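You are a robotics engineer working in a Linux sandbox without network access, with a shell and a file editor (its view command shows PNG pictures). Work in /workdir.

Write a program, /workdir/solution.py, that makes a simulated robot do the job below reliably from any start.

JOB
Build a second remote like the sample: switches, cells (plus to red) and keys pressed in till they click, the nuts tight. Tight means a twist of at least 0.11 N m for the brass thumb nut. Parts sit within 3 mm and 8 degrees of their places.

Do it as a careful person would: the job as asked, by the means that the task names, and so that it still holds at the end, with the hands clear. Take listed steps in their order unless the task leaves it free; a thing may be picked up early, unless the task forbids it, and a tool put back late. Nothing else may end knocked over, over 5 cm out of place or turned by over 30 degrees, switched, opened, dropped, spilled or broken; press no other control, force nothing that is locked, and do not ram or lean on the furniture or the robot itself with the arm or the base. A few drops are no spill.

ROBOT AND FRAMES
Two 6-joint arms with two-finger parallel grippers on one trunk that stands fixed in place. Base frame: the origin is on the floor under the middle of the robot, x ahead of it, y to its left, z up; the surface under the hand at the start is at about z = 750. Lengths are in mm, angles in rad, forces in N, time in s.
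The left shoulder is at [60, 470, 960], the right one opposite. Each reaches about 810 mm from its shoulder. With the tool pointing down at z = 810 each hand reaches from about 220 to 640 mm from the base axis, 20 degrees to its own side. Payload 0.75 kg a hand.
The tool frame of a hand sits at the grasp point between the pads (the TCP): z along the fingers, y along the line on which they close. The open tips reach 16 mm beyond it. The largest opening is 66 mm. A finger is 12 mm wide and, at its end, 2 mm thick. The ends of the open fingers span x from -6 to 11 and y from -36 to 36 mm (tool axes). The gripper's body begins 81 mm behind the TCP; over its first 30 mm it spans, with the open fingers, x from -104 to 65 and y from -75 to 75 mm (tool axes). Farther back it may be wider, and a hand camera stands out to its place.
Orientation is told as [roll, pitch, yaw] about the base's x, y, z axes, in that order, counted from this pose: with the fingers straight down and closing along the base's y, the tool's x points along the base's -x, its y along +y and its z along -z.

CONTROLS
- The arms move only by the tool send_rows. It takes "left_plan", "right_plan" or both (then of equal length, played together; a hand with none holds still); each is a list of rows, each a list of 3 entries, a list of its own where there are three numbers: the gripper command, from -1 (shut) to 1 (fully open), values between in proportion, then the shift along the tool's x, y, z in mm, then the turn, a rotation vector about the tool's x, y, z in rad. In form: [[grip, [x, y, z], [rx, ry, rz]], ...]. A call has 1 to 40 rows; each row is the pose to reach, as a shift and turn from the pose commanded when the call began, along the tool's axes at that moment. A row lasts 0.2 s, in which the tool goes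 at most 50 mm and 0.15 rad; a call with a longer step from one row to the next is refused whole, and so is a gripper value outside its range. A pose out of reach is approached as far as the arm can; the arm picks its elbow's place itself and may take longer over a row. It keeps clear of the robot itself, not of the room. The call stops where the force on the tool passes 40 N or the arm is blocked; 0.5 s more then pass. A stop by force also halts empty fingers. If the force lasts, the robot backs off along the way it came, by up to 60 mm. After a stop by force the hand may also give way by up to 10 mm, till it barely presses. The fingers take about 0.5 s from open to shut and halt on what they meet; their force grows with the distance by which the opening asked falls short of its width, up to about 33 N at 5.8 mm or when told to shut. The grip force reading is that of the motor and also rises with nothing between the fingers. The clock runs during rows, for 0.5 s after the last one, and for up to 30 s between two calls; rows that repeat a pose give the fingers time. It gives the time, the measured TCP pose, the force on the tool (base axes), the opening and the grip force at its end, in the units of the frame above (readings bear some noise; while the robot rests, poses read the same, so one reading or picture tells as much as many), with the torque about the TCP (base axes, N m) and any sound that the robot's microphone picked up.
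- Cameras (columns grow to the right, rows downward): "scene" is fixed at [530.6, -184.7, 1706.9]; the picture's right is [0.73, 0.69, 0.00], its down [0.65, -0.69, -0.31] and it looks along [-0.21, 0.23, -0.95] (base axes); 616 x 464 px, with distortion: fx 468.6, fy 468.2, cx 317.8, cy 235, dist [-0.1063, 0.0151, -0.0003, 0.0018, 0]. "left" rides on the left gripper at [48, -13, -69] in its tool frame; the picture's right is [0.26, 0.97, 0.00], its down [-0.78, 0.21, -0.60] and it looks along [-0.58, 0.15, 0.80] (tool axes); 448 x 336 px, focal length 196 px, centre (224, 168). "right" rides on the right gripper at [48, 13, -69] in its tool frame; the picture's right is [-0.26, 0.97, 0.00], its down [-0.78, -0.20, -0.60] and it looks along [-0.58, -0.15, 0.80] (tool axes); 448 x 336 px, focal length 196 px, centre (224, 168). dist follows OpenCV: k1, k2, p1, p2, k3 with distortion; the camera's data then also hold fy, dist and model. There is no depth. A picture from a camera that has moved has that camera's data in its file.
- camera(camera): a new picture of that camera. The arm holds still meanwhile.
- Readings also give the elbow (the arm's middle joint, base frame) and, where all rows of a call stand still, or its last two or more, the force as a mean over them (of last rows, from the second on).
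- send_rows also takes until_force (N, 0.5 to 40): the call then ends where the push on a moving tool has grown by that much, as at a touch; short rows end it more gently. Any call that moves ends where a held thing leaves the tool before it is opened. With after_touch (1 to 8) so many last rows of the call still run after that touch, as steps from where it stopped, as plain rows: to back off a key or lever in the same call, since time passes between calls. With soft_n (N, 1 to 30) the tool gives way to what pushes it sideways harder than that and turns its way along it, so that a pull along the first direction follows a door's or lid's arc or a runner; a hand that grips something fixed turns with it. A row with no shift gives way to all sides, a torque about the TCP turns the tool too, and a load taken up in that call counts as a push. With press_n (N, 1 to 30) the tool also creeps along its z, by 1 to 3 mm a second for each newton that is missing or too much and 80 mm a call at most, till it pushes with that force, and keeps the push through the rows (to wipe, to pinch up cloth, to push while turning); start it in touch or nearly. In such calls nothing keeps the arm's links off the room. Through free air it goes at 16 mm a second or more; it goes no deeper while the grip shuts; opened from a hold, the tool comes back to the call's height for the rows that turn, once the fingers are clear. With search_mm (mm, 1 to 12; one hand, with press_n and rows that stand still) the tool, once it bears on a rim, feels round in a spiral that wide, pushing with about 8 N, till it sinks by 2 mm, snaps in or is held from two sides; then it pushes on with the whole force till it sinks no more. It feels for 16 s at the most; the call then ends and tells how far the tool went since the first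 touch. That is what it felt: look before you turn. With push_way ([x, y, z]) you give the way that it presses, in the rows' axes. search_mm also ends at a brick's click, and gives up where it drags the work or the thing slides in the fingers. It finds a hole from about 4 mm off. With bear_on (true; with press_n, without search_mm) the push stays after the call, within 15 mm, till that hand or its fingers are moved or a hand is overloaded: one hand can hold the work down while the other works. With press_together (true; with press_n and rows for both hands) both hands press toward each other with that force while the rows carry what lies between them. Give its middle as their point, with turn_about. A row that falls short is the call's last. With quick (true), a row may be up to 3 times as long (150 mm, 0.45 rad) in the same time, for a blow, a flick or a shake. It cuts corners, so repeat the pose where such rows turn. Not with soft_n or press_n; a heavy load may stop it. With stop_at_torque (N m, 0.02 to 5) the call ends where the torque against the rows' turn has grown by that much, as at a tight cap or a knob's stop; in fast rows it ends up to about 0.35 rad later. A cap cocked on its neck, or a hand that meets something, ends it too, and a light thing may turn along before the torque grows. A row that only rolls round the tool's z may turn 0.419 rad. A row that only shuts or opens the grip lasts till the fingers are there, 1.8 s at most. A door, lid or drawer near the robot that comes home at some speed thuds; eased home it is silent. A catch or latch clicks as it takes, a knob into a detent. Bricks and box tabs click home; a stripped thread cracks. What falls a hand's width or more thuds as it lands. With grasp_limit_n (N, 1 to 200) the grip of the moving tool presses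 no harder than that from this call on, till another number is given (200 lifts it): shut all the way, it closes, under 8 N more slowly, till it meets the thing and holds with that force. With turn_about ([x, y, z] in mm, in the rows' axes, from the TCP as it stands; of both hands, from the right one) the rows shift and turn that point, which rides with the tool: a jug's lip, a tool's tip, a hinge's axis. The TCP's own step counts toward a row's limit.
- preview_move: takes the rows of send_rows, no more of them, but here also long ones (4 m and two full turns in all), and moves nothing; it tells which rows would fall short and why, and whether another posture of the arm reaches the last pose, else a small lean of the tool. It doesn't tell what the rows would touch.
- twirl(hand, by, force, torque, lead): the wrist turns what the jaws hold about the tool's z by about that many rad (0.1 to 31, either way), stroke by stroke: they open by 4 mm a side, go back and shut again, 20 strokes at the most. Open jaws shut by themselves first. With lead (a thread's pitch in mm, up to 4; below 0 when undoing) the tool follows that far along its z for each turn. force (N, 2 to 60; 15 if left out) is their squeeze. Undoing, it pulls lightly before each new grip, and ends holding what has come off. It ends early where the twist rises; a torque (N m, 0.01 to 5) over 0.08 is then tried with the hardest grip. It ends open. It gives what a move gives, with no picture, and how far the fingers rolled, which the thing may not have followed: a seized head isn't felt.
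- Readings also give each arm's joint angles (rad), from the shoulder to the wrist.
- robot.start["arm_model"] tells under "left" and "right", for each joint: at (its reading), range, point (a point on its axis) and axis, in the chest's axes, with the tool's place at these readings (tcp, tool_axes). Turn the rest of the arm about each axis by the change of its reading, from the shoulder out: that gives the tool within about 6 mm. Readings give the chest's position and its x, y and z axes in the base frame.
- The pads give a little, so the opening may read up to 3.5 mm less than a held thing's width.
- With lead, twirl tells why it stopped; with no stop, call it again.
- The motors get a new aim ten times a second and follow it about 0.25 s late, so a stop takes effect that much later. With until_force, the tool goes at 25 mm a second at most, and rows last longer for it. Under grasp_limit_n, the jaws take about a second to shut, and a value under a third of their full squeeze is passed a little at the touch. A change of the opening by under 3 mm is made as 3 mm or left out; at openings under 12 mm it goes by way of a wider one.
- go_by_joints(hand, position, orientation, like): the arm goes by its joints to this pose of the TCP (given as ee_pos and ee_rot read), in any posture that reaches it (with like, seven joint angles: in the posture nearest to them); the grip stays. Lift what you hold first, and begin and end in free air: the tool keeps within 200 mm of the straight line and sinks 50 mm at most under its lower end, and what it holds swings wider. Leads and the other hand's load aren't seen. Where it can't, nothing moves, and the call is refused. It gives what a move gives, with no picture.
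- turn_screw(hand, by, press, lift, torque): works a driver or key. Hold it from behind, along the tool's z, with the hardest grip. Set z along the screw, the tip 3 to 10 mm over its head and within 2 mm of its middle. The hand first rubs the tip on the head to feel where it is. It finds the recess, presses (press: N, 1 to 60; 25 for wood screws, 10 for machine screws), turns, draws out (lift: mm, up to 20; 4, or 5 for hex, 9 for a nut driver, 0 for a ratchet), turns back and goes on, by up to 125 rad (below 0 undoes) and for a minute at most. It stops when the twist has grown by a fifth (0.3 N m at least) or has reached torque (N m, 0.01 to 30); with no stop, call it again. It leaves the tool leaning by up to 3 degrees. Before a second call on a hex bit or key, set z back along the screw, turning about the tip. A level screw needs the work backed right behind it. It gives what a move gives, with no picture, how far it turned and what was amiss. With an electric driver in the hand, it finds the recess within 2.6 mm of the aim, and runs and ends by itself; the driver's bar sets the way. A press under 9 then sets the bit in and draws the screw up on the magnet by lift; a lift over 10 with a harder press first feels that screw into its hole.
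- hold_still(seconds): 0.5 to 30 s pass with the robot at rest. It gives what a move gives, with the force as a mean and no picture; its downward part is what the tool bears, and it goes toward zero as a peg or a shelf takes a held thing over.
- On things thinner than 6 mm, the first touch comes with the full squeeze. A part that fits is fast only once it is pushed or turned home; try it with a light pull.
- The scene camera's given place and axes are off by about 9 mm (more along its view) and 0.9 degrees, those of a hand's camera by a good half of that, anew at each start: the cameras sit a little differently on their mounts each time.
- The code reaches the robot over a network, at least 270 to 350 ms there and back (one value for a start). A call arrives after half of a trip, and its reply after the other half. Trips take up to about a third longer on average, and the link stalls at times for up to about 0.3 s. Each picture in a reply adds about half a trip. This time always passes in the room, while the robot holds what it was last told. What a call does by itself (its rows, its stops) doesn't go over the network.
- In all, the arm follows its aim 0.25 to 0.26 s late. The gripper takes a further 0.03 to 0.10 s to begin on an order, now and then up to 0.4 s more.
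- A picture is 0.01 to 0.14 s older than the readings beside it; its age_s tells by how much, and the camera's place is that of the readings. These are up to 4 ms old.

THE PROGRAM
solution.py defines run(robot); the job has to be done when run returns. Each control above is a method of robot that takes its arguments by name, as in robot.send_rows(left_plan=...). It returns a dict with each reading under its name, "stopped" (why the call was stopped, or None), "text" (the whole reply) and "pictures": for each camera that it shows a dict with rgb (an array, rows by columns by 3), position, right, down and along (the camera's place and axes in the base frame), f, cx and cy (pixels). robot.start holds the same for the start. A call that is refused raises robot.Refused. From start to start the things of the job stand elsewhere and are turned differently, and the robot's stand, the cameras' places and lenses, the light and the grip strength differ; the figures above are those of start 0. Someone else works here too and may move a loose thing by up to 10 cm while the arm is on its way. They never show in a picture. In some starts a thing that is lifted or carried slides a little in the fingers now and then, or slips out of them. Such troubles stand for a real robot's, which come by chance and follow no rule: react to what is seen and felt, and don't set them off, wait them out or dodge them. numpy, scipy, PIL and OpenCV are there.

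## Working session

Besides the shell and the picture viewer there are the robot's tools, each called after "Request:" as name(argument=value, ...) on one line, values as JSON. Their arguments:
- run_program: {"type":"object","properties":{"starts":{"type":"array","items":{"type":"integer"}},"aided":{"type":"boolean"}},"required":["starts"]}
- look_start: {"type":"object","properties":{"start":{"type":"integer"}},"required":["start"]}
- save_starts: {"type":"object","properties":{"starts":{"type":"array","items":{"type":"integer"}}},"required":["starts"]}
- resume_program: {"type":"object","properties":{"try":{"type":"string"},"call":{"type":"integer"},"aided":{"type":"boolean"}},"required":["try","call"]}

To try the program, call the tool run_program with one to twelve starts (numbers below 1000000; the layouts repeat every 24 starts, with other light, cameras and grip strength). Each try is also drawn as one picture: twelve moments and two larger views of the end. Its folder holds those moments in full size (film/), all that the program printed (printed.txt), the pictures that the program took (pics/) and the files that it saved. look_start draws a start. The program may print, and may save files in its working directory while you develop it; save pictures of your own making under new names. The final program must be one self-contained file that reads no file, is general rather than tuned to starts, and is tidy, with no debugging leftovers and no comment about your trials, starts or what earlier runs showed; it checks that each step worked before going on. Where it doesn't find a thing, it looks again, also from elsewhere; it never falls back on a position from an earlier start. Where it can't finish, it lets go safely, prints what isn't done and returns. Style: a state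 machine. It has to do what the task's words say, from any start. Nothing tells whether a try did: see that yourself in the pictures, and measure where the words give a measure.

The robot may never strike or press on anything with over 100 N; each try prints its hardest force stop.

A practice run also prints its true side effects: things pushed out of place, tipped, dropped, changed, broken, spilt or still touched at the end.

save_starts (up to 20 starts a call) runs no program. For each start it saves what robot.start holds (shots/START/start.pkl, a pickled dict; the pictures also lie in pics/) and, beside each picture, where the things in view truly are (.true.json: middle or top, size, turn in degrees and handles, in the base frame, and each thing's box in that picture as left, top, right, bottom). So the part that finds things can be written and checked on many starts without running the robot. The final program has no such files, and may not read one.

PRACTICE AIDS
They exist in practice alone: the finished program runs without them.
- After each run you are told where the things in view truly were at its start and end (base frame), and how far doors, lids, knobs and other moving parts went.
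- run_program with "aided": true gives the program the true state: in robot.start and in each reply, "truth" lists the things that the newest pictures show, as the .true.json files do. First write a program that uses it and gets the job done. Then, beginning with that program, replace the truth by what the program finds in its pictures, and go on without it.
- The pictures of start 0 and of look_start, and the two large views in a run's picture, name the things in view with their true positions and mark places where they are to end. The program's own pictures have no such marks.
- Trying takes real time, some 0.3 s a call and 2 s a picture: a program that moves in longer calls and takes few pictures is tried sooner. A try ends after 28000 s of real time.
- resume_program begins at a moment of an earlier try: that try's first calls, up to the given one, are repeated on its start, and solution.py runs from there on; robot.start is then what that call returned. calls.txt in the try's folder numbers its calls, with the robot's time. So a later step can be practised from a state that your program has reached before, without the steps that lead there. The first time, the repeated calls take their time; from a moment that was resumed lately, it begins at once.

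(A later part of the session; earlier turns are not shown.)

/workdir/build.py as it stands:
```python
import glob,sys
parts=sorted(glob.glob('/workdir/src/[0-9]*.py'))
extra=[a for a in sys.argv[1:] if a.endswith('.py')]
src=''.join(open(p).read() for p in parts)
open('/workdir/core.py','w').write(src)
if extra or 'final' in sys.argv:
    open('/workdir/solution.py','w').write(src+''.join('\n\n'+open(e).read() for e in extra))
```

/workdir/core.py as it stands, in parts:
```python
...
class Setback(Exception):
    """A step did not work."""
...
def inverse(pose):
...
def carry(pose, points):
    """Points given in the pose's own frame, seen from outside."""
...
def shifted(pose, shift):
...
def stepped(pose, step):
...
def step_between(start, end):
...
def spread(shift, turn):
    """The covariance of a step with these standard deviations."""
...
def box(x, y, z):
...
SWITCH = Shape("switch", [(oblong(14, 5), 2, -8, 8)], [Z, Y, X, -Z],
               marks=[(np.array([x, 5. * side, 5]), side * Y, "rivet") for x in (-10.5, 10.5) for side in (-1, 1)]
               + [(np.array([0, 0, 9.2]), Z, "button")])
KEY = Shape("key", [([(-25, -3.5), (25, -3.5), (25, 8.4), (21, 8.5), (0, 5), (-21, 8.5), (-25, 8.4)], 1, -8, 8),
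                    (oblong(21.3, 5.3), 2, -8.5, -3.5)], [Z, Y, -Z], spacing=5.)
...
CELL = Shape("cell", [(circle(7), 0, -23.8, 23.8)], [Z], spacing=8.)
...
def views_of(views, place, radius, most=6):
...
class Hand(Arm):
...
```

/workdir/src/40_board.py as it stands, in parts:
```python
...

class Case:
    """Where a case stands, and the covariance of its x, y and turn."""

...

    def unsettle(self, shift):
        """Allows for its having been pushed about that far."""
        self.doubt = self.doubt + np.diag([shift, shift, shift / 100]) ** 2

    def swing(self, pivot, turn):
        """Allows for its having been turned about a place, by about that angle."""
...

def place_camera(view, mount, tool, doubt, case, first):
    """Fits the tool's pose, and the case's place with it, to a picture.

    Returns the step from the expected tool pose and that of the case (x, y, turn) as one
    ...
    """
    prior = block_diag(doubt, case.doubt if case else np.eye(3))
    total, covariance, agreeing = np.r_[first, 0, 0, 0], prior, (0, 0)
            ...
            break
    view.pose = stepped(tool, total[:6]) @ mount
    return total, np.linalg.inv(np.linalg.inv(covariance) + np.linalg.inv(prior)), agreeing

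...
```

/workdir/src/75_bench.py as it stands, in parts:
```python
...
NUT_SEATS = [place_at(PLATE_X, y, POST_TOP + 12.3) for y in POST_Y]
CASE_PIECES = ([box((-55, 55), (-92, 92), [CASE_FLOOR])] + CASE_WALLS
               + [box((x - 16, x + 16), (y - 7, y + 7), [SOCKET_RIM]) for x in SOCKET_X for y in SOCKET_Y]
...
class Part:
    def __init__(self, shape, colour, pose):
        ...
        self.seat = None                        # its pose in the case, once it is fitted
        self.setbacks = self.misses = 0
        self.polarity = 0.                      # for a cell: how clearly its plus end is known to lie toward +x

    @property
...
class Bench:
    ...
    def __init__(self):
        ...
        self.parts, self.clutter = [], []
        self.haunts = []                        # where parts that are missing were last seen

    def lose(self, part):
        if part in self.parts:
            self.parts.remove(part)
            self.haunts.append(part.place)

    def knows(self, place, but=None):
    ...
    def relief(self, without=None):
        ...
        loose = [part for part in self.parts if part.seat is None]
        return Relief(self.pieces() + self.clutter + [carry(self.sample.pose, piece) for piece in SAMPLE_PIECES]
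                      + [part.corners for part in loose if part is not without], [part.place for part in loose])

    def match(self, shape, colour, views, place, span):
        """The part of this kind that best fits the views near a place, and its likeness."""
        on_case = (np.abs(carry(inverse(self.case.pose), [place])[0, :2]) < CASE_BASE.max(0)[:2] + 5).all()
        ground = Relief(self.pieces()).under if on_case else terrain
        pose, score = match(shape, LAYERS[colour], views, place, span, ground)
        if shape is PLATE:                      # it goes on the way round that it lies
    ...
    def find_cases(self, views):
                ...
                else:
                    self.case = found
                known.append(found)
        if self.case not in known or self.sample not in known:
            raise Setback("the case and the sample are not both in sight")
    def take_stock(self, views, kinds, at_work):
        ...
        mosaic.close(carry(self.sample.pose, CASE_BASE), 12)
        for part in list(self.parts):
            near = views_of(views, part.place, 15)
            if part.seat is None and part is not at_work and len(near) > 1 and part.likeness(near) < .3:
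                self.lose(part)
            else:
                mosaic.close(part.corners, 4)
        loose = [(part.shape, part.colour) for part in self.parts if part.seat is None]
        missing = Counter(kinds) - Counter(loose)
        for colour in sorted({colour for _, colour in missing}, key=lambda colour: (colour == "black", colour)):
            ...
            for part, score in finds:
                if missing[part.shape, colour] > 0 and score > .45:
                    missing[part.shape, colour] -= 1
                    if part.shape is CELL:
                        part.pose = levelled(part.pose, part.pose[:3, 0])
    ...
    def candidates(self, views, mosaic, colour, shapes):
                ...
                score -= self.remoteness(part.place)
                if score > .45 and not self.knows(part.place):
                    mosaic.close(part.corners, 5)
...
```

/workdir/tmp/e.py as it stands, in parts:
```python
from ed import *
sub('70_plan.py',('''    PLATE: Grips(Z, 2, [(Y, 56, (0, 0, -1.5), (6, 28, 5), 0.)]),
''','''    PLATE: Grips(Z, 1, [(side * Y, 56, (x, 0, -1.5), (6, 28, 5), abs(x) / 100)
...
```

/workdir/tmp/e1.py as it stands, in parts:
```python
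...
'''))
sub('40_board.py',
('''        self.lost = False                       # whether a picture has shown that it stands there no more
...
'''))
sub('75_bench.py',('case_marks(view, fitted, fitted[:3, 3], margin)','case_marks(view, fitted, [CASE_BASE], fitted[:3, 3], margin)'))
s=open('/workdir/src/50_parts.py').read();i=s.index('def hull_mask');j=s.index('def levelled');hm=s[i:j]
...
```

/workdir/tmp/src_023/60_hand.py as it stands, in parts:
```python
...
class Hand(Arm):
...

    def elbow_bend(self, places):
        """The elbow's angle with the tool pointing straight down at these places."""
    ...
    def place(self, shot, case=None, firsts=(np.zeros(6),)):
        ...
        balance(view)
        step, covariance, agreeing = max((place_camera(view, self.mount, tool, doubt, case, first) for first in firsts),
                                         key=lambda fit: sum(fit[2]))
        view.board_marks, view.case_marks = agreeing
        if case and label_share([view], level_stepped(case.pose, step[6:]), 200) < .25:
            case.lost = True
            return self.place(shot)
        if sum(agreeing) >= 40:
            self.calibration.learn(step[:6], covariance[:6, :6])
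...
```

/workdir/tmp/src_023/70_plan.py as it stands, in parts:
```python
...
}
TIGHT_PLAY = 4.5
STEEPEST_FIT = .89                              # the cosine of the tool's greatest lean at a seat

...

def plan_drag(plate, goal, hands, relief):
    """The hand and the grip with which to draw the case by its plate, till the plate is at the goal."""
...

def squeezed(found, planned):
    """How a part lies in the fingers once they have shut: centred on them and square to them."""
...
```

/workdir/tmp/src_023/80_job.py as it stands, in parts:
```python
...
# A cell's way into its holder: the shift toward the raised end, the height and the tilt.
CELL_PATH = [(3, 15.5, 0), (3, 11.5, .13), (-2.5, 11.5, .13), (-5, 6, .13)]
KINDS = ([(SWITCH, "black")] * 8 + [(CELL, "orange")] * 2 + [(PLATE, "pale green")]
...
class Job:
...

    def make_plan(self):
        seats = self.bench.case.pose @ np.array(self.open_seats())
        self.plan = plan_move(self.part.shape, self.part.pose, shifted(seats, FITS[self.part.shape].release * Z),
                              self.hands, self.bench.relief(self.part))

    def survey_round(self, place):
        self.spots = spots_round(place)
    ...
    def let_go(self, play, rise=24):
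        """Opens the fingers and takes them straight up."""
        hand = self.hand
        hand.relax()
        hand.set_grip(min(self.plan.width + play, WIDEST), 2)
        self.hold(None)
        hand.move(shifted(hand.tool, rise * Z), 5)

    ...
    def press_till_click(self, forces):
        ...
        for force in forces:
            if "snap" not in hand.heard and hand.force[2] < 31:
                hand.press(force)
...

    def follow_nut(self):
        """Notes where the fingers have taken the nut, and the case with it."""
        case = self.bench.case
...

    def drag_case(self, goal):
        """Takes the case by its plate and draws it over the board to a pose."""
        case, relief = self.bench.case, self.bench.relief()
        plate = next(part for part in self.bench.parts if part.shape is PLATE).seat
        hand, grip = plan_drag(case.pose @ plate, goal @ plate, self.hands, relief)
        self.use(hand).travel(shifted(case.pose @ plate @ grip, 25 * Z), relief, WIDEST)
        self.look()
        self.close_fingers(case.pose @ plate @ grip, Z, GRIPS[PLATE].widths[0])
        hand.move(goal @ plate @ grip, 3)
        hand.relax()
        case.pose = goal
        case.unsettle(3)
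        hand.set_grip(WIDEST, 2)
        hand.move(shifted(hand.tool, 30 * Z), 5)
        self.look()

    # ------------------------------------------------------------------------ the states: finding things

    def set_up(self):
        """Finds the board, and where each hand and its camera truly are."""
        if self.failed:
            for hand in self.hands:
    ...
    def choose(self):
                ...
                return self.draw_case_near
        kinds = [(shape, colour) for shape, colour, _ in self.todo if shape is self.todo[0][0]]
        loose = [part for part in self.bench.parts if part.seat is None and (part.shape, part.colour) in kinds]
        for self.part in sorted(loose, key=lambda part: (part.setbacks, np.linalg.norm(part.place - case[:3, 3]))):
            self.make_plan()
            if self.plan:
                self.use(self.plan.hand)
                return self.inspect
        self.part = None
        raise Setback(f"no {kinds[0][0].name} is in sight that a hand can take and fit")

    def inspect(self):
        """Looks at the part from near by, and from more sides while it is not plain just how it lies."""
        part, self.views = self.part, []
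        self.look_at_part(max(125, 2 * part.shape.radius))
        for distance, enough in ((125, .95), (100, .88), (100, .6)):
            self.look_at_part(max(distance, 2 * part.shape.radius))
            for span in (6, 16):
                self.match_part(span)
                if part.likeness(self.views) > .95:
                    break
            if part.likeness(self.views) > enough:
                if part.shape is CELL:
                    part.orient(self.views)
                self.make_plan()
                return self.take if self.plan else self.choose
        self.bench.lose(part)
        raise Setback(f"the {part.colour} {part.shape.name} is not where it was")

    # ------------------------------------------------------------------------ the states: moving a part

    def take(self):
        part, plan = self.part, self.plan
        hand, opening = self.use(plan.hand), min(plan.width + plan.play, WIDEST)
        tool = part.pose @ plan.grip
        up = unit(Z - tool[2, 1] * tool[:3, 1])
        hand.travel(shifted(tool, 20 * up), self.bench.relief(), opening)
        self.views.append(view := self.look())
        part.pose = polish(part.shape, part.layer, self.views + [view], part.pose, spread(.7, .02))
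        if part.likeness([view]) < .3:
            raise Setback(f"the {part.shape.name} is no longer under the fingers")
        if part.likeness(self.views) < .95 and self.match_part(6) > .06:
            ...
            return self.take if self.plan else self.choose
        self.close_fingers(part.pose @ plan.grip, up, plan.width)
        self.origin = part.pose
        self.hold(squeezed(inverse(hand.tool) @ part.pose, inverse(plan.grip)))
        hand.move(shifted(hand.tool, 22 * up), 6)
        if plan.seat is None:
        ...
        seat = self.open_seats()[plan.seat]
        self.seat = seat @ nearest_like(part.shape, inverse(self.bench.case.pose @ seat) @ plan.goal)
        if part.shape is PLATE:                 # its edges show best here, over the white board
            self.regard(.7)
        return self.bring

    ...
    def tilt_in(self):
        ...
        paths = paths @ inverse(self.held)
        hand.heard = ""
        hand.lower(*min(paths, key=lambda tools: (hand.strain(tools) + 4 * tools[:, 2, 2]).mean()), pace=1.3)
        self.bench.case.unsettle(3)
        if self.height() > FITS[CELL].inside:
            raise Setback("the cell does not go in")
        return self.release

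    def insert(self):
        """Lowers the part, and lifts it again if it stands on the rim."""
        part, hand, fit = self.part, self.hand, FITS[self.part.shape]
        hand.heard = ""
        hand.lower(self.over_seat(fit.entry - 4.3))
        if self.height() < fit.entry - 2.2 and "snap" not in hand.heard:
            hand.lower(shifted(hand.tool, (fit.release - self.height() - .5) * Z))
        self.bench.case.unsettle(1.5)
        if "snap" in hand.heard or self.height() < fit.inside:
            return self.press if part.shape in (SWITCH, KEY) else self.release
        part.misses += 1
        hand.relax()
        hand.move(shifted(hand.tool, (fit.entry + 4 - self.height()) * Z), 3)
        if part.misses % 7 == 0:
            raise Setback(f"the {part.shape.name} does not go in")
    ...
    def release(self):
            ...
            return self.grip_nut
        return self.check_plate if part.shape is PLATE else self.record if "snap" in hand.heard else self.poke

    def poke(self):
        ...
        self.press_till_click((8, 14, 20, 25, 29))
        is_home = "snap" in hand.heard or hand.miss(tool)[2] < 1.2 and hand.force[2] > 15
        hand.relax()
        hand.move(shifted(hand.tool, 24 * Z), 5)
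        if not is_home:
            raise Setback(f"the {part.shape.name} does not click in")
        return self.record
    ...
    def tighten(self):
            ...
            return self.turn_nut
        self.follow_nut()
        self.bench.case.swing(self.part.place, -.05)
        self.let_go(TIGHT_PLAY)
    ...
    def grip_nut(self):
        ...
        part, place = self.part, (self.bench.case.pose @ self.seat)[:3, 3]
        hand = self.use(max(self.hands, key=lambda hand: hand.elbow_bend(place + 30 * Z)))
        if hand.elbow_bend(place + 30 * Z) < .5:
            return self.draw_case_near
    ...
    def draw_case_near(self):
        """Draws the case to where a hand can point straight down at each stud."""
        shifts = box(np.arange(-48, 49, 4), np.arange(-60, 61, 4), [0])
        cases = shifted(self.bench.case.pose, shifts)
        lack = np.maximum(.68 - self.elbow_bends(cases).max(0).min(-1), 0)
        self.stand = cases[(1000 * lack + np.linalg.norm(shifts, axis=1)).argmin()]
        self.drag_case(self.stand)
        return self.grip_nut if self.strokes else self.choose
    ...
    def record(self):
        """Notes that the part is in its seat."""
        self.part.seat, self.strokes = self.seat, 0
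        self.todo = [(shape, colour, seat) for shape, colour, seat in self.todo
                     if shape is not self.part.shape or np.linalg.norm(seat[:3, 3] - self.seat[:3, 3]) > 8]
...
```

```bash
cd /workdir/tmp; cat > e2.py <<'E'
from ed import *
sub('40_board.py',
('''        self.doubt = self.doubt + np.diag([shift, shift, shift / 100]) ** 2
''','''        self.doubt = self.doubt + push_doubt(shift)
'''),
('''class Case:
''','''def push_doubt(shift):
    return np.diag([shift, shift, shift / 100]) ** 2


class Case:
'''),
('''def place_camera(view, mount, tool, doubt, case, first):
    """Fits the tool's pose, and the case's place with it, to a picture.
''','''def place_camera(view, mount, tool, doubt, case, first, push=0.):
    """Fits the tool's pose, and the case's place with it, to a picture; the case may have had a push.
'''),
('''case.doubt if case else np.eye(3))''','''case.doubt + push_doubt(push) if case else np.eye(3))'''),
('''    view.pose = stepped(tool, total[:6]) @ mount
''',''''''))
sub('60_hand.py',
('''        step, covariance, agreeing = max((place_camera(view, self.mount, tool, doubt, case, first) for first in firsts),
                                         key=lambda fit: sum(fit[2]))
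        view.board_marks, view.case_marks = agreeing
''','''        fit = max((place_camera(view, self.mount, tool, doubt, case, first) for first in firsts),
                  key=lambda fit: sum(fit[2]))
        if case:
            pushed = place_camera(view, self.mount, tool, doubt, case, np.zeros(6), 7.)
            fit = pushed if pushed[2][1] > 1.4 * fit[2][1] + 15 else fit
        step, covariance, (view.board_marks, view.case_marks) = fit
        view.pose = stepped(tool, step[:6]) @ self.mount
'''),
('''        if sum(agreeing) >= 40:''','''        if view.board_marks + view.case_marks >= 40:'''))
E
python3 e2.py; cd ..; python3 build.py; cat > tmp/h38.py <<'E'
from dv import *
# replay of the case tracker
for run in sys.argv[1:]:
    L=load(run);S=states(run);a=next((s[0] for s in S if s[1]=='check_plate'),9999);j=thaw(S[-1][2])
    plate=[carry(p.seat,PLATE.corners) for p in j.bench.parts if p.shape is PLATE and p.seat is not None]
    k=0
    for d in notes(L,'look'):
        if d['case'] is not None:
            v=mkview(L,d);k+=1
            if d['held'] is not None: v.cover(carry(v.tool@d['held'],SHAPES[d['part'][0]].corners),6)
            r=[]
            for sig in (0,7):
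                c=Case(d['case']);c.solids=[CASE_BASE]+plate*(d['n']>a);c.doubt=push_doubt(1)
                st,cov,ag=place_camera(v,d['mount'],v.tool,spread(.4,.002),c,np.zeros(6),sig);r.append((st[6:]*[1,1,100],ag[1]))
            if r[1][1]>1.2*r[0][1]+8: print(run[9:],d['n'],d['tag'],*[f'{x[0].round(1)} {x[1]} |' for x in r],'TAKEN'*int(r[1][1]>1.4*r[0][1]+15))
    print(run,k,flush=True)
E
(python3 tmp/h38.py 023_start99 023_start105 023_start102 > tmp/o1.txt &  python3 tmp/h38.py 023_start108 023_start113 023_start106 > tmp/o2.txt; wait); cat tmp/o1.txt tmp/o2.txt
```

```text
99 86 take [ 0.1 -0.3  0.1] 29 | [-5.7 -0.5 -0.2] 70 | TAKEN
99 156 take [0.  0.3 0. ] 38 | [-5.   0.8  0.1] 81 | TAKEN
99 203 put_down [-0.  -0.1 -0. ] 1 | [ 0.1 -2.7  0.8] 18 | TAKEN
99 246 put_down [-0.1 -0.   0. ] 4 | [-3.  -4.8 -0.7] 37 | TAKEN
99 313 put_down [-0.  0.  0.] 3 | [-3.4 -3.7  0.4] 29 | TAKEN
99 357 put_down [-0.  -0.2 -0. ] 0 | [-2.6 -2.2  0.7] 26 | TAKEN
99 399 put_down [-0.1  0.1  0. ] 2 | [-1.3 -3.8  0.3] 24 | TAKEN
99 442 put_down [-0.   0.1  0. ] 4 | [-0.3 -3.8  0.5] 23 | TAKEN
99 500 inspect [ 0. -0.  0.] 0 | [ 1.  -4.   2.3] 22 | TAKEN
023_start99 217
105 107 take [-0.2  0.  -0.1] 22 | [-0.2 -4.5 -0.1] 60 | TAKEN
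105 266 put_down [-0.1  0.  -0.1] 19 | [-0.1 -6.  -0.1] 51 | TAKEN
105 273 inspect [-0.1 -0.5  0.2] 45 | [-0.  -2.6  0.1] 81 | TAKEN
105 726 inspect [-0.  -0.  -0.1] 3 | [ 0.3 -3.9 -0.2] 16 | 
023_start105 180
102 252 put_down [-0.7  0.  -0. ] 13 | [-1.4  2.3 -0.9] 31 | 
102 259 inspect [-0.6  0.3  0.3] 14 | [-1.3  2.1 -0.3] 32 | 
102 481 put_down [-0.8 -0.  -0.1] 21 | [-0.9  3.6 -0.3] 34 | 
102 550 aim [ 0.  -0.3  0. ] 134 | [ 0.1 -0.1  0.5] 194 | 
102 739 put_down [-0.3 -0.3 -0.1] 24 | [-0.6 -2.3  0.5] 52 | TAKEN
102 795 take [-0.1 -0.1 -0.1] 4 | [ 0.2 -3.7 -0.9] 23 | TAKEN
023_start102 188
108 102 put_down [-0.1 -0.1 -0.2] 20 | [-3.2  0.2  0.7] 49 | TAKEN
108 176 inspect [-0.8 -0.   0.3] 70 | [-2.1 -0.6 -1.1] 106 | 
108 218 inspect [-0.   1.2  0. ] 45 | [-0.   2.3 -0. ] 79 | TAKEN
108 300 put_down [-0.4 -0.1 -0.1] 38 | [-2.3  0.4  1.1] 60 | 
108 346 put_down [-0.2 -0.7 -0. ] 16 | [-3.4 -0.5  0.5] 49 | TAKEN
108 490 inspect [0.  0.  0.1] 52 | [ 0.  -3.3  0. ] 83 | 
023_start108 168
113 444 inspect [-0.   0.3 -0.1] 6 | [-1.5  2.3  1.1] 18 | 
113 828 inspect [0.3 0.  0.2] 10 | [ 0.7 -3.5  0.7] 34 | TAKEN
113 1307 aim [ 0.6 -0.6 -0. ] 27 | [3.4 5.1 4.4] 78 | TAKEN
023_start113 215
106 159 put_down [-0.1 -0.2  0.3] 44 | [-4.2 -0.3  0.2] 90 | TAKEN
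106 199 put_down [-0.2 -0.2  0.2] 45 | [-4.6 -0.4  0.1] 91 | TAKEN
106 298 put_down [-0.2 -0.1  0.1] 42 | [-4.7 -0.1 -0. ] 70 | 
106 341 put_down [-0.1 -0.1  0.1] 44 | [-4.1 -0.1 -0.2] 87 | TAKEN
106 399 put_down [-0.1 -0.1  0.2] 44 | [-4.7 -0.1  0.2] 79 | TAKEN
106 508 inspect [-0.   0.3 -0. ] 7 | [-0.2  2.4 -0.2] 24 | 
106 601 bring [-0.4  0.2  0.1] 10 | [ 4.5  8.3 15.9] 193 | TAKEN
106 603 aim [-0.5  1.1 -0.2] 13 | [-4.5  1.4  0.6] 28 | 
106 612 poke [0.  0.1 0.2] 51 | [ 3.7  5.8 12.9] 256 | TAKEN
106 614 poke [-0.6  0.2  0.3] 60 | [ 3.9  5.5 12.7] 306 | TAKEN
106 627 inspect [0.1 0.  0. ] 43 | [2.6 3.5 8.2] 67 | 
106 629 inspect [-1.1  0.1  0.3] 38 | [ 2.4  5.1 11.9] 95 | TAKEN
106 631 inspect [ 0.2 -0.   0.2] 70 | [ 1.9  4.7 12.4] 270 | TAKEN
106 633 inspect [ 0.4  0.  -0.1] 78 | [ 0.6  4.7 12. ] 123 | 
106 635 take [-1.4  0.   0.4] 70 | [ 0.7  4.6 12.2] 269 | TAKEN
106 642 bring [-0.3 -0.7  0.4] 50 | [-0.1  4.6 13.2] 184 | TAKEN
106 644 aim [-0.  -0.2  0.2] 39 | [ 0.1  5.  13.2] 216 | TAKEN
106 683 bring [0.4 0.2 0.2] 10 | [-12.8   2.3  19.8] 230 | TAKEN
023_start106 150
```

```bash
cd /workdir/tmp; cat > e3.py <<'E'
from ed import *
sub('40_board.py',
('''    def swing(self, pivot, turn):''','''    def lies_under(self, place, margin):
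        return (np.abs(carry(inverse(self.pose), [place])[0, :2]) < CASE_BASE.max(0)[:2] + margin).all()

    def swing(self, pivot, turn):'''))
sub('60_hand.py',
('''        if case:
            pushed =''','''        if case and case.lies_under(tool[:3, 3], 5):
            pushed ='''))
sub('70_plan.py',
('''TIGHT_PLAY = 4.5
''','''POST_GRIPS = Grips(Z, 24, [(Y, 12, (0, 0, 0), (6, 6, 4), 0.)])
TIGHT_PLAY = 4.5
'''))
between('70_plan.py','def plan_drag(','def squeezed','''def plan_drag(grips, handles, case, goal, hands, relief):
    """How to draw the case to a goal by one of its handles: the hand, its pose on the case and the grip's width."""
    costs, likes = grips.rate(hands, relief, case @ handles, grips.play, 1, 6.)
    held = handles[:, None] @ grips.likes[likes] @ grips.tools
    costs = costs + grips.costs + [hand.strain(goal @ tools) for hand, tools in zip(hands, held)]
    if not np.isfinite(costs.min()):
        raise Setback("no hand can draw the case along")
    hand, handle, grip = np.unravel_index(costs.argmin(), costs.shape)
    return hands[hand], held[hand, handle, grip], grips.widths[grip]


''')
sub('75_bench.py',
('''CASE_PIECES = (''','''POSTS = np.array([place_at(PLATE_X, y, POST_TOP - 7) for y in POST_Y])
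CASE_PIECES = ('''),
('''        self.setbacks = self.misses = 0
''','''        self.setbacks = self.misses = 0
        self.doubt = 0.                         # above 0 while it may be a mere shadow
'''),
('''        self.haunts = []                        # where parts that are missing were last seen
''','''        self.haunts = []                        # where parts that are missing were last seen
        self.leniency = 0.                      # how much less of a likeness will do, while a part stays missing
'''),
('''            self.haunts.append(part.place)
''','''            self.haunts += [] if part.doubt else [part.place]
'''),
('''        return Relief(self.pieces() + self.clutter + [carry(self.sample.pose, piece) for piece in SAMPLE_PIECES]
                      + [part.corners for part in loose if part is not without], [part.place for part in loose])
''','''        return Relief(self.pieces() + self.surroundings(without), [part.place for part in loose])

    def surroundings(self, without=None):
        """The pieces of all that stands round the case."""
        return (self.clutter + [carry(self.sample.pose, piece) for piece in SAMPLE_PIECES]
                + [part.corners for part in self.parts if part.seat is None and part is not without and not part.doubt])

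    def stands(self):
        """The poses on the board to which the case can be drawn without meeting anything, and how far off they are."""
        shifts = box(np.arange(-48, 49, 4), np.arange(-72, 73, 4), [0])
        base = carry(self.case.pose, box(np.linspace(-55, 55, 12), np.linspace(-92, 92, 20), [0]))
        relief = Relief(self.surroundings())
        blocked = [(np.abs(relief.gaps(base + share * shifts[:, None], 4)) > .5).sum(1) for share in (0, .5, 1)]
        shifts = shifts[np.maximum(blocked[1], blocked[2]) <= blocked[0]]
        return shifted(self.case.pose, shifts), np.linalg.norm(shifts, axis=1)
'''),
('''        on_case = (np.abs(carry(inverse(self.case.pose), [place])[0, :2]) < CASE_BASE.max(0)[:2] + 5).all()
        ground = Relief(self.pieces()).under if on_case else terrain
''','''        ground = Relief(self.pieces()).under if self.case.lies_under(place, 5) else terrain
'''),
('''                else:
                    self.case = found
''','''                else:
                    found.solids = self.case.solids if self.case else found.solids
                    self.case = found
'''),
('''        for part in list(self.parts):
            near = views_of(views, part.place, 15)
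            if part.seat is None and part is not at_work and len(near) > 1 and part.likeness(near) < .3:
''','''        for part in list(self.parts):
            near = views_of(views, part.place, 15)
            if part.seat is None and part is not at_work and len(near) > 1 and (part.doubt or part.likeness(near) < .3):
'''),
('''        loose = [(part.shape, part.colour) for part in self.parts if part.seat is None]
''','''        loose = [(part.shape, part.colour) for part in self.parts if part.seat is None and not part.doubt]
'''),
('''                if missing[part.shape, colour] > 0 and score > .45:
                    missing[part.shape, colour] -= 1
''','''                if missing[part.shape, colour] > 0 and score > .45 - self.leniency:
                    part.doubt = max(.7 - score, 0) * (colour == "black")
                    missing[part.shape, colour] -= not part.doubt
'''),
('''                if score > .45 and not self.knows(part.place):''','''                if score > .45 - self.leniency and not self.knows(part.place):'''))

sub('80_job.py',
('''CELL_PATH = [(3, 15.5, 0), (3, 11.5, .13), (-2.5, 11.5, .13), (-5, 6, .13)]''',
 '''CELL_PATH = [(3, 16.5, .1), (3, 13, .1), (-4, 13, .068), (-8, 9, .049), (-8.5, 5, .047)]'''),
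('''    def make_plan(self):
        seats = self.bench.case.pose @ np.array(self.open_seats())
''','''    def make_plan(self):
        seats = self.bench.case.pose @ np.array(self.open_seats())
'''),
('''        """Opens the fingers and takes them straight up."""
        hand = self.hand
        hand.relax()
        hand.set_grip(min(self.plan.width + play, WIDEST), 2)
        self.hold(None)
''','''        """Opens the fingers till they hold nothing, and takes them straight up."""
        hand = self.hand
        hand.relax()
        hand.set_grip(min(self.plan.width + play, WIDEST), 2)
        if hand.squeeze > 3:
            hand.set_grip(min(hand.opening + 4, WIDEST), 2)
        self.hold(None)
'''),
('''            if "snap" not in hand.heard and hand.force[2] < 31:''','''            if not hand.clicked and hand.force[2] < 31:'''),
('''    def follow_nut(self):
        """Notes where the fingers have taken the nut, and the case with it."""''','''    def follow_part(self):
        """Notes where the fingers have taken the part, and the case with it."""'''),
('''        self.follow_nut()
        self.bench.case.swing''','''        self.follow_part()
        self.bench.case.swing'''),
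('''        self.follow_nut()
        self.let_go(TIGHT_PLAY, 8)''','''        self.follow_part()
        self.let_go(TIGHT_PLAY, 8)'''))
between('80_job.py','    def drag_case(self, goal):','    # ------------------------------------------------------------------------ the states: finding','''    def drag_case(self, goal):
        """Takes the case by its plate, or else by a post, and draws it over the board to a pose."""
        case, relief = self.bench.case, self.bench.relief()
        plates = np.array([part.seat for part in self.bench.parts if part.shape is PLATE and part.seat is not None])
        handles = (GRIPS[PLATE], plates) if len(plates) else (POST_GRIPS, POSTS)
        hand, grip, width = plan_drag(*handles, case.pose, goal, self.hands, relief)
        opening = min(width + handles[0].play, WIDEST)
        self.use(hand).travel(shifted(case.pose @ grip, 28 * Z), relief, opening)
        self.look()
        self.close_fingers(case.pose @ grip, Z, width)
        grip = inverse(case.pose) @ hand.tool
        hand.lower(shifted(hand.tool, Z), shifted(goal @ grip, Z), goal @ grip, pace=3)
        hand.relax()
        moved = step_between(case.pose, hand.tool @ inverse(grip))
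        case.pose = level_stepped(case.pose, moved[[0, 1, 5]])
        case.unsettle(3)
        hand.set_grip(opening, 2)
        hand.move(shifted(hand.tool, 30 * Z), 5)
        self.look()

''')
between('80_job.py','''        kinds = [(shape, colour) for shape, colour, _ in self.todo if shape is self.todo[0][0]]''','    # ------------------------------------------------------------------------ the states: moving','''        kinds = [(shape, colour) for shape, colour, _ in self.todo if shape is self.todo[0][0]]
        loose = [part for part in self.bench.parts if part.seat is None and (part.shape, part.colour) in kinds]
        loose.sort(key=lambda part: (part.setbacks // 2, part.doubt, part.setbacks,
                                     np.linalg.norm(part.place - case[:3, 3])))
        for self.part in loose:
            self.make_plan()
            if self.plan or self.part.doubt:
                self.use(self.plan.hand if self.plan else self.best_placed(self.part.place))
                return self.inspect
        if loose:
            self.part = loose[0]
            return self.make_room
        self.part, self.bench.leniency = None, min(self.bench.leniency + .04, .16)
        raise Setback(f"no {kinds[0][0].name} is in sight")

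    def inspect(self):
        """Looks at the part from near by, and from more sides while it is not plain just how it lies."""
        part, self.views = self.part, []
        self.look_at_part(max(125, 2 * part.shape.radius))
        for distance, enough in ((125, .95), (100, .88), (100, .6 - self.bench.leniency)):
            self.look_at_part(max(distance, 2 * part.shape.radius))
            for span in (6, 16):
                self.match_part(span)
                if part.likeness(self.views) > .95:
                    break
            if part.likeness(self.views) > enough:
                part.doubt = 0.
                if part.shape is CELL:
                    part.orient(self.views)
                self.make_plan()
                return self.take if self.plan else self.choose
        self.bench.lose(part)
        if part.doubt:
            return self.choose
        raise Setback(f"the {part.colour} {part.shape.name} is not where it was")

    def make_room(self):
        """Draws the case toward a hand, if that opens a way to fit the part."""
        case, (stands, distances) = self.bench.case, self.bench.stands()
        pose, seat = case.pose, self.open_seats()[0][:3, 3]
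        for hand, caution in itertools.product(self.hands, (.012, .002)):
            case.pose = stand = stands[(hand.stretch(carry(stands, [seat])[:, 0]) + caution * distances ** 2).argmin()]
            self.make_plan()
            case.pose = pose
            if self.plan:
                self.drag_case(stand)
                return self.choose
        part = self.part
        self.bench.lose(part)
        raise Setback(f"no hand can take and fit the {part.colour} {part.shape.name}")

''')
sub('80_job.py',
('''    def survey_round(self, place):''','''    def best_placed(self, place):
        return min(self.hands, key=lambda hand: hand.stretch(place))

    def survey_round(self, place):'''),
('''        self.close_fingers(part.pose @ plan.grip, up, plan.width)
        self.origin = part.pose
        self.hold(squeezed(inverse(hand.tool) @ part.pose, inverse(plan.grip)))
''','''        hand.heard = ""
        self.close_fingers(part.pose @ plan.grip, up, plan.width)
        self.origin = part.pose
        self.hold(squeezed(inverse(hand.tool) @ part.pose, inverse(plan.grip)))
        if hand.clicked:                        # it lay in a seat, and the fingers have pushed it home
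            case = self.bench.case.pose
            self.seat = min(self.open_seats(), key=lambda seat: np.linalg.norm((case @ seat)[:3, 3] - part.place))
            return self.release
'''),
('''        hand.heard = ""
        hand.lower(*min(paths, key=lambda tools: (hand.strain(tools) + 4 * tools[:, 2, 2]).mean()), pace=1.3)
        self.bench.case.unsettle(3)
        if self.height() > FITS[CELL].inside:
            raise Setback("the cell does not go in")
''','''        above, against, *onward = min(paths, key=lambda tools: (hand.strain(tools) + 4 * tools[:, 2, 2]).mean())
        hand.move(above)
        hand.settle(above, (.7, 1, 1.5))
        hand.move(against, 2)
        hand.settle(against, (.7, 1, .7))
        hand.lower(*onward, pace=1.2)
        if self.height() > FITS[CELL].inside:
            hand.lower(shifted(hand.tool, (5 - self.height()) * Z))
        self.follow_part()
        if self.height() > FITS[CELL].inside:
            raise Setback("the cell does not go in")
'''),
('''        hand.heard = ""
        hand.lower(self.over_seat(fit.entry - 4.3))
        if self.height() < fit.entry - 2.2 and "snap" not in hand.heard:
''','''        hand.lower(self.over_seat(fit.entry - 4.3))
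        if self.height() < fit.entry - 2.2 and not hand.clicked:
'''),
('''        if "snap" in hand.heard or self.height() < fit.inside:
            return self.press if part.shape in (SWITCH, KEY) else self.release
        part.misses += 1
        hand.relax()
        hand.move(shifted(hand.tool, (fit.entry + 4 - self.height()) * Z), 3)
''','''        if hand.clicked or self.height() < fit.inside:
            return self.press if part.shape in (SWITCH, KEY) else self.release
        hand.relax()
        if hand.clicked:
            return self.release
        part.misses += 1
        hand.move(shifted(hand.tool, (fit.entry + 4 - self.height()) * Z), 3)
'''),
('''self.record if "snap" in hand.heard else self.poke''','''self.record if hand.clicked else self.poke'''),
('''        is_home = "snap" in hand.heard or hand.miss(tool)[2] < 1.2 and hand.force[2] > 15
''',''),
('''        if not is_home:
''','''        if not hand.clicked:
'''),
('''        self.seat = seat
        return self.record
''','''        self.seat = seat
        self.bench.case.solids = [CASE_BASE, carry(seat, PLATE.corners)]
        return self.record
'''),
('''        hand = self.use(max(self.hands, key=lambda hand: hand.elbow_bend(place + 30 * Z)))
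''','''        hand = self.use(self.best_placed(place))
'''),
('''        shifts = box(np.arange(-48, 49, 4), np.arange(-60, 61, 4), [0])
        cases = shifted(self.bench.case.pose, shifts)
        lack = np.maximum(.68 - self.elbow_bends(cases).max(0).min(-1), 0)
        self.stand = cases[(1000 * lack + np.linalg.norm(shifts, axis=1)).argmin()]
''','''        stands, distances = self.bench.stands()
        lack = np.maximum(.68 - self.elbow_bends(stands).max(0).min(-1), 0)
        self.stand = stands[(1000 * lack + distances).argmin()]
'''),
('''        self.part.seat, self.strokes = self.seat, 0
''','''        self.part.seat, self.strokes, self.bench.leniency = self.seat, 0, 0.
'''))
sub('60_hand.py',
('''    def elbow_bend(self, places):''','''    def stretch(self, places):
        """How far these places are from the shoulder."""
        return np.linalg.norm(places - carry(inverse(self.calibration.board), [shoulder(self.side)])[0], axis=-1)

    def elbow_bend(self, places):'''))
E
python3 e3.py; cd ..; python3 build.py; python3 -c "import core"
```

```text
(no output)
```

```bash
cd /workdir; cat > exp/cfg_c.py <<'E'
RESUME = None
def STOP(job, state, n): return job.setbacks > 5 or n > 160
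_choose = Job.choose
def choose(s):
    if not hasattr(s, 'stage'):
        s.stage = 0
        doubtful = [p for p in s.bench.parts if p.doubt and p.shape is SWITCH]
        print('doubtful', [(p.place.round(), round(p.doubt, 2)) for p in doubtful])
        s.bench.clutter += [p.corners for p in s.bench.parts if p.shape is SWITCH and not p.doubt]
        s.bench.parts = [p for p in s.bench.parts if p.shape is not SWITCH or p.doubt]
        s.todo = s.todo[7:8] * bool(doubtful) + s.todo[8:11]
    if s.stage == 0 and s.todo and s.todo[0][0] is PLATE:
        s.stage = 1
        stands, d = s.bench.stands(); want = s.bench.case.pose[:3, 3] + [-20, -36, 0]
        goal = stands[np.linalg.norm(stands[:, :3, 3] - want, axis=1).argmin()]
        print('drag from', s.bench.case.pose[:2, 3], 'to', goal[:2, 3]); s.drag_case(goal)
        print('now', s.bench.case.pose[:2, 3], s.bench.case.pose[1, 0])
    return _choose(s)
Job.choose = choose
def tilt_in(self):
    hand, seat = self.hand, self.bench.case.pose @ self.seat
    paths = np.array([[stepped(seat, np.r_[shift * along + height * Z, tilt * np.cross(along, Z)])
                       for shift, height, tilt in CELL_PATH] for along in (seat[:3, 0], -seat[:3, 0])])
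    paths = paths @ inverse(self.held)
    self.tries = getattr(self, 'tries', 0) + 1
    k = self.tries % 2
    above, against, *onward = paths[k] if hand.reaches(paths[k]).all() else paths[1 - k]
    hand.move(above)
    hand.settle(above, (.7, 1, 1.5))
    hand.move(against, 2)
    hand.settle(against, (.7, 1, .7))
    hand.lower(*onward, pace=1.2)
    if self.height() > FITS[CELL].inside:
        hand.lower(shifted(hand.tool, (5 - self.height()) * Z))
    self.follow_part()
    if self.height() > FITS[CELL].inside:
        raise Setback("the cell does not go in")
    return self.release
Job.tilt_in = tilt_in
E
python3 build.py exp/drive.py exp/cfg_c.py
```

```text
(no output)
```

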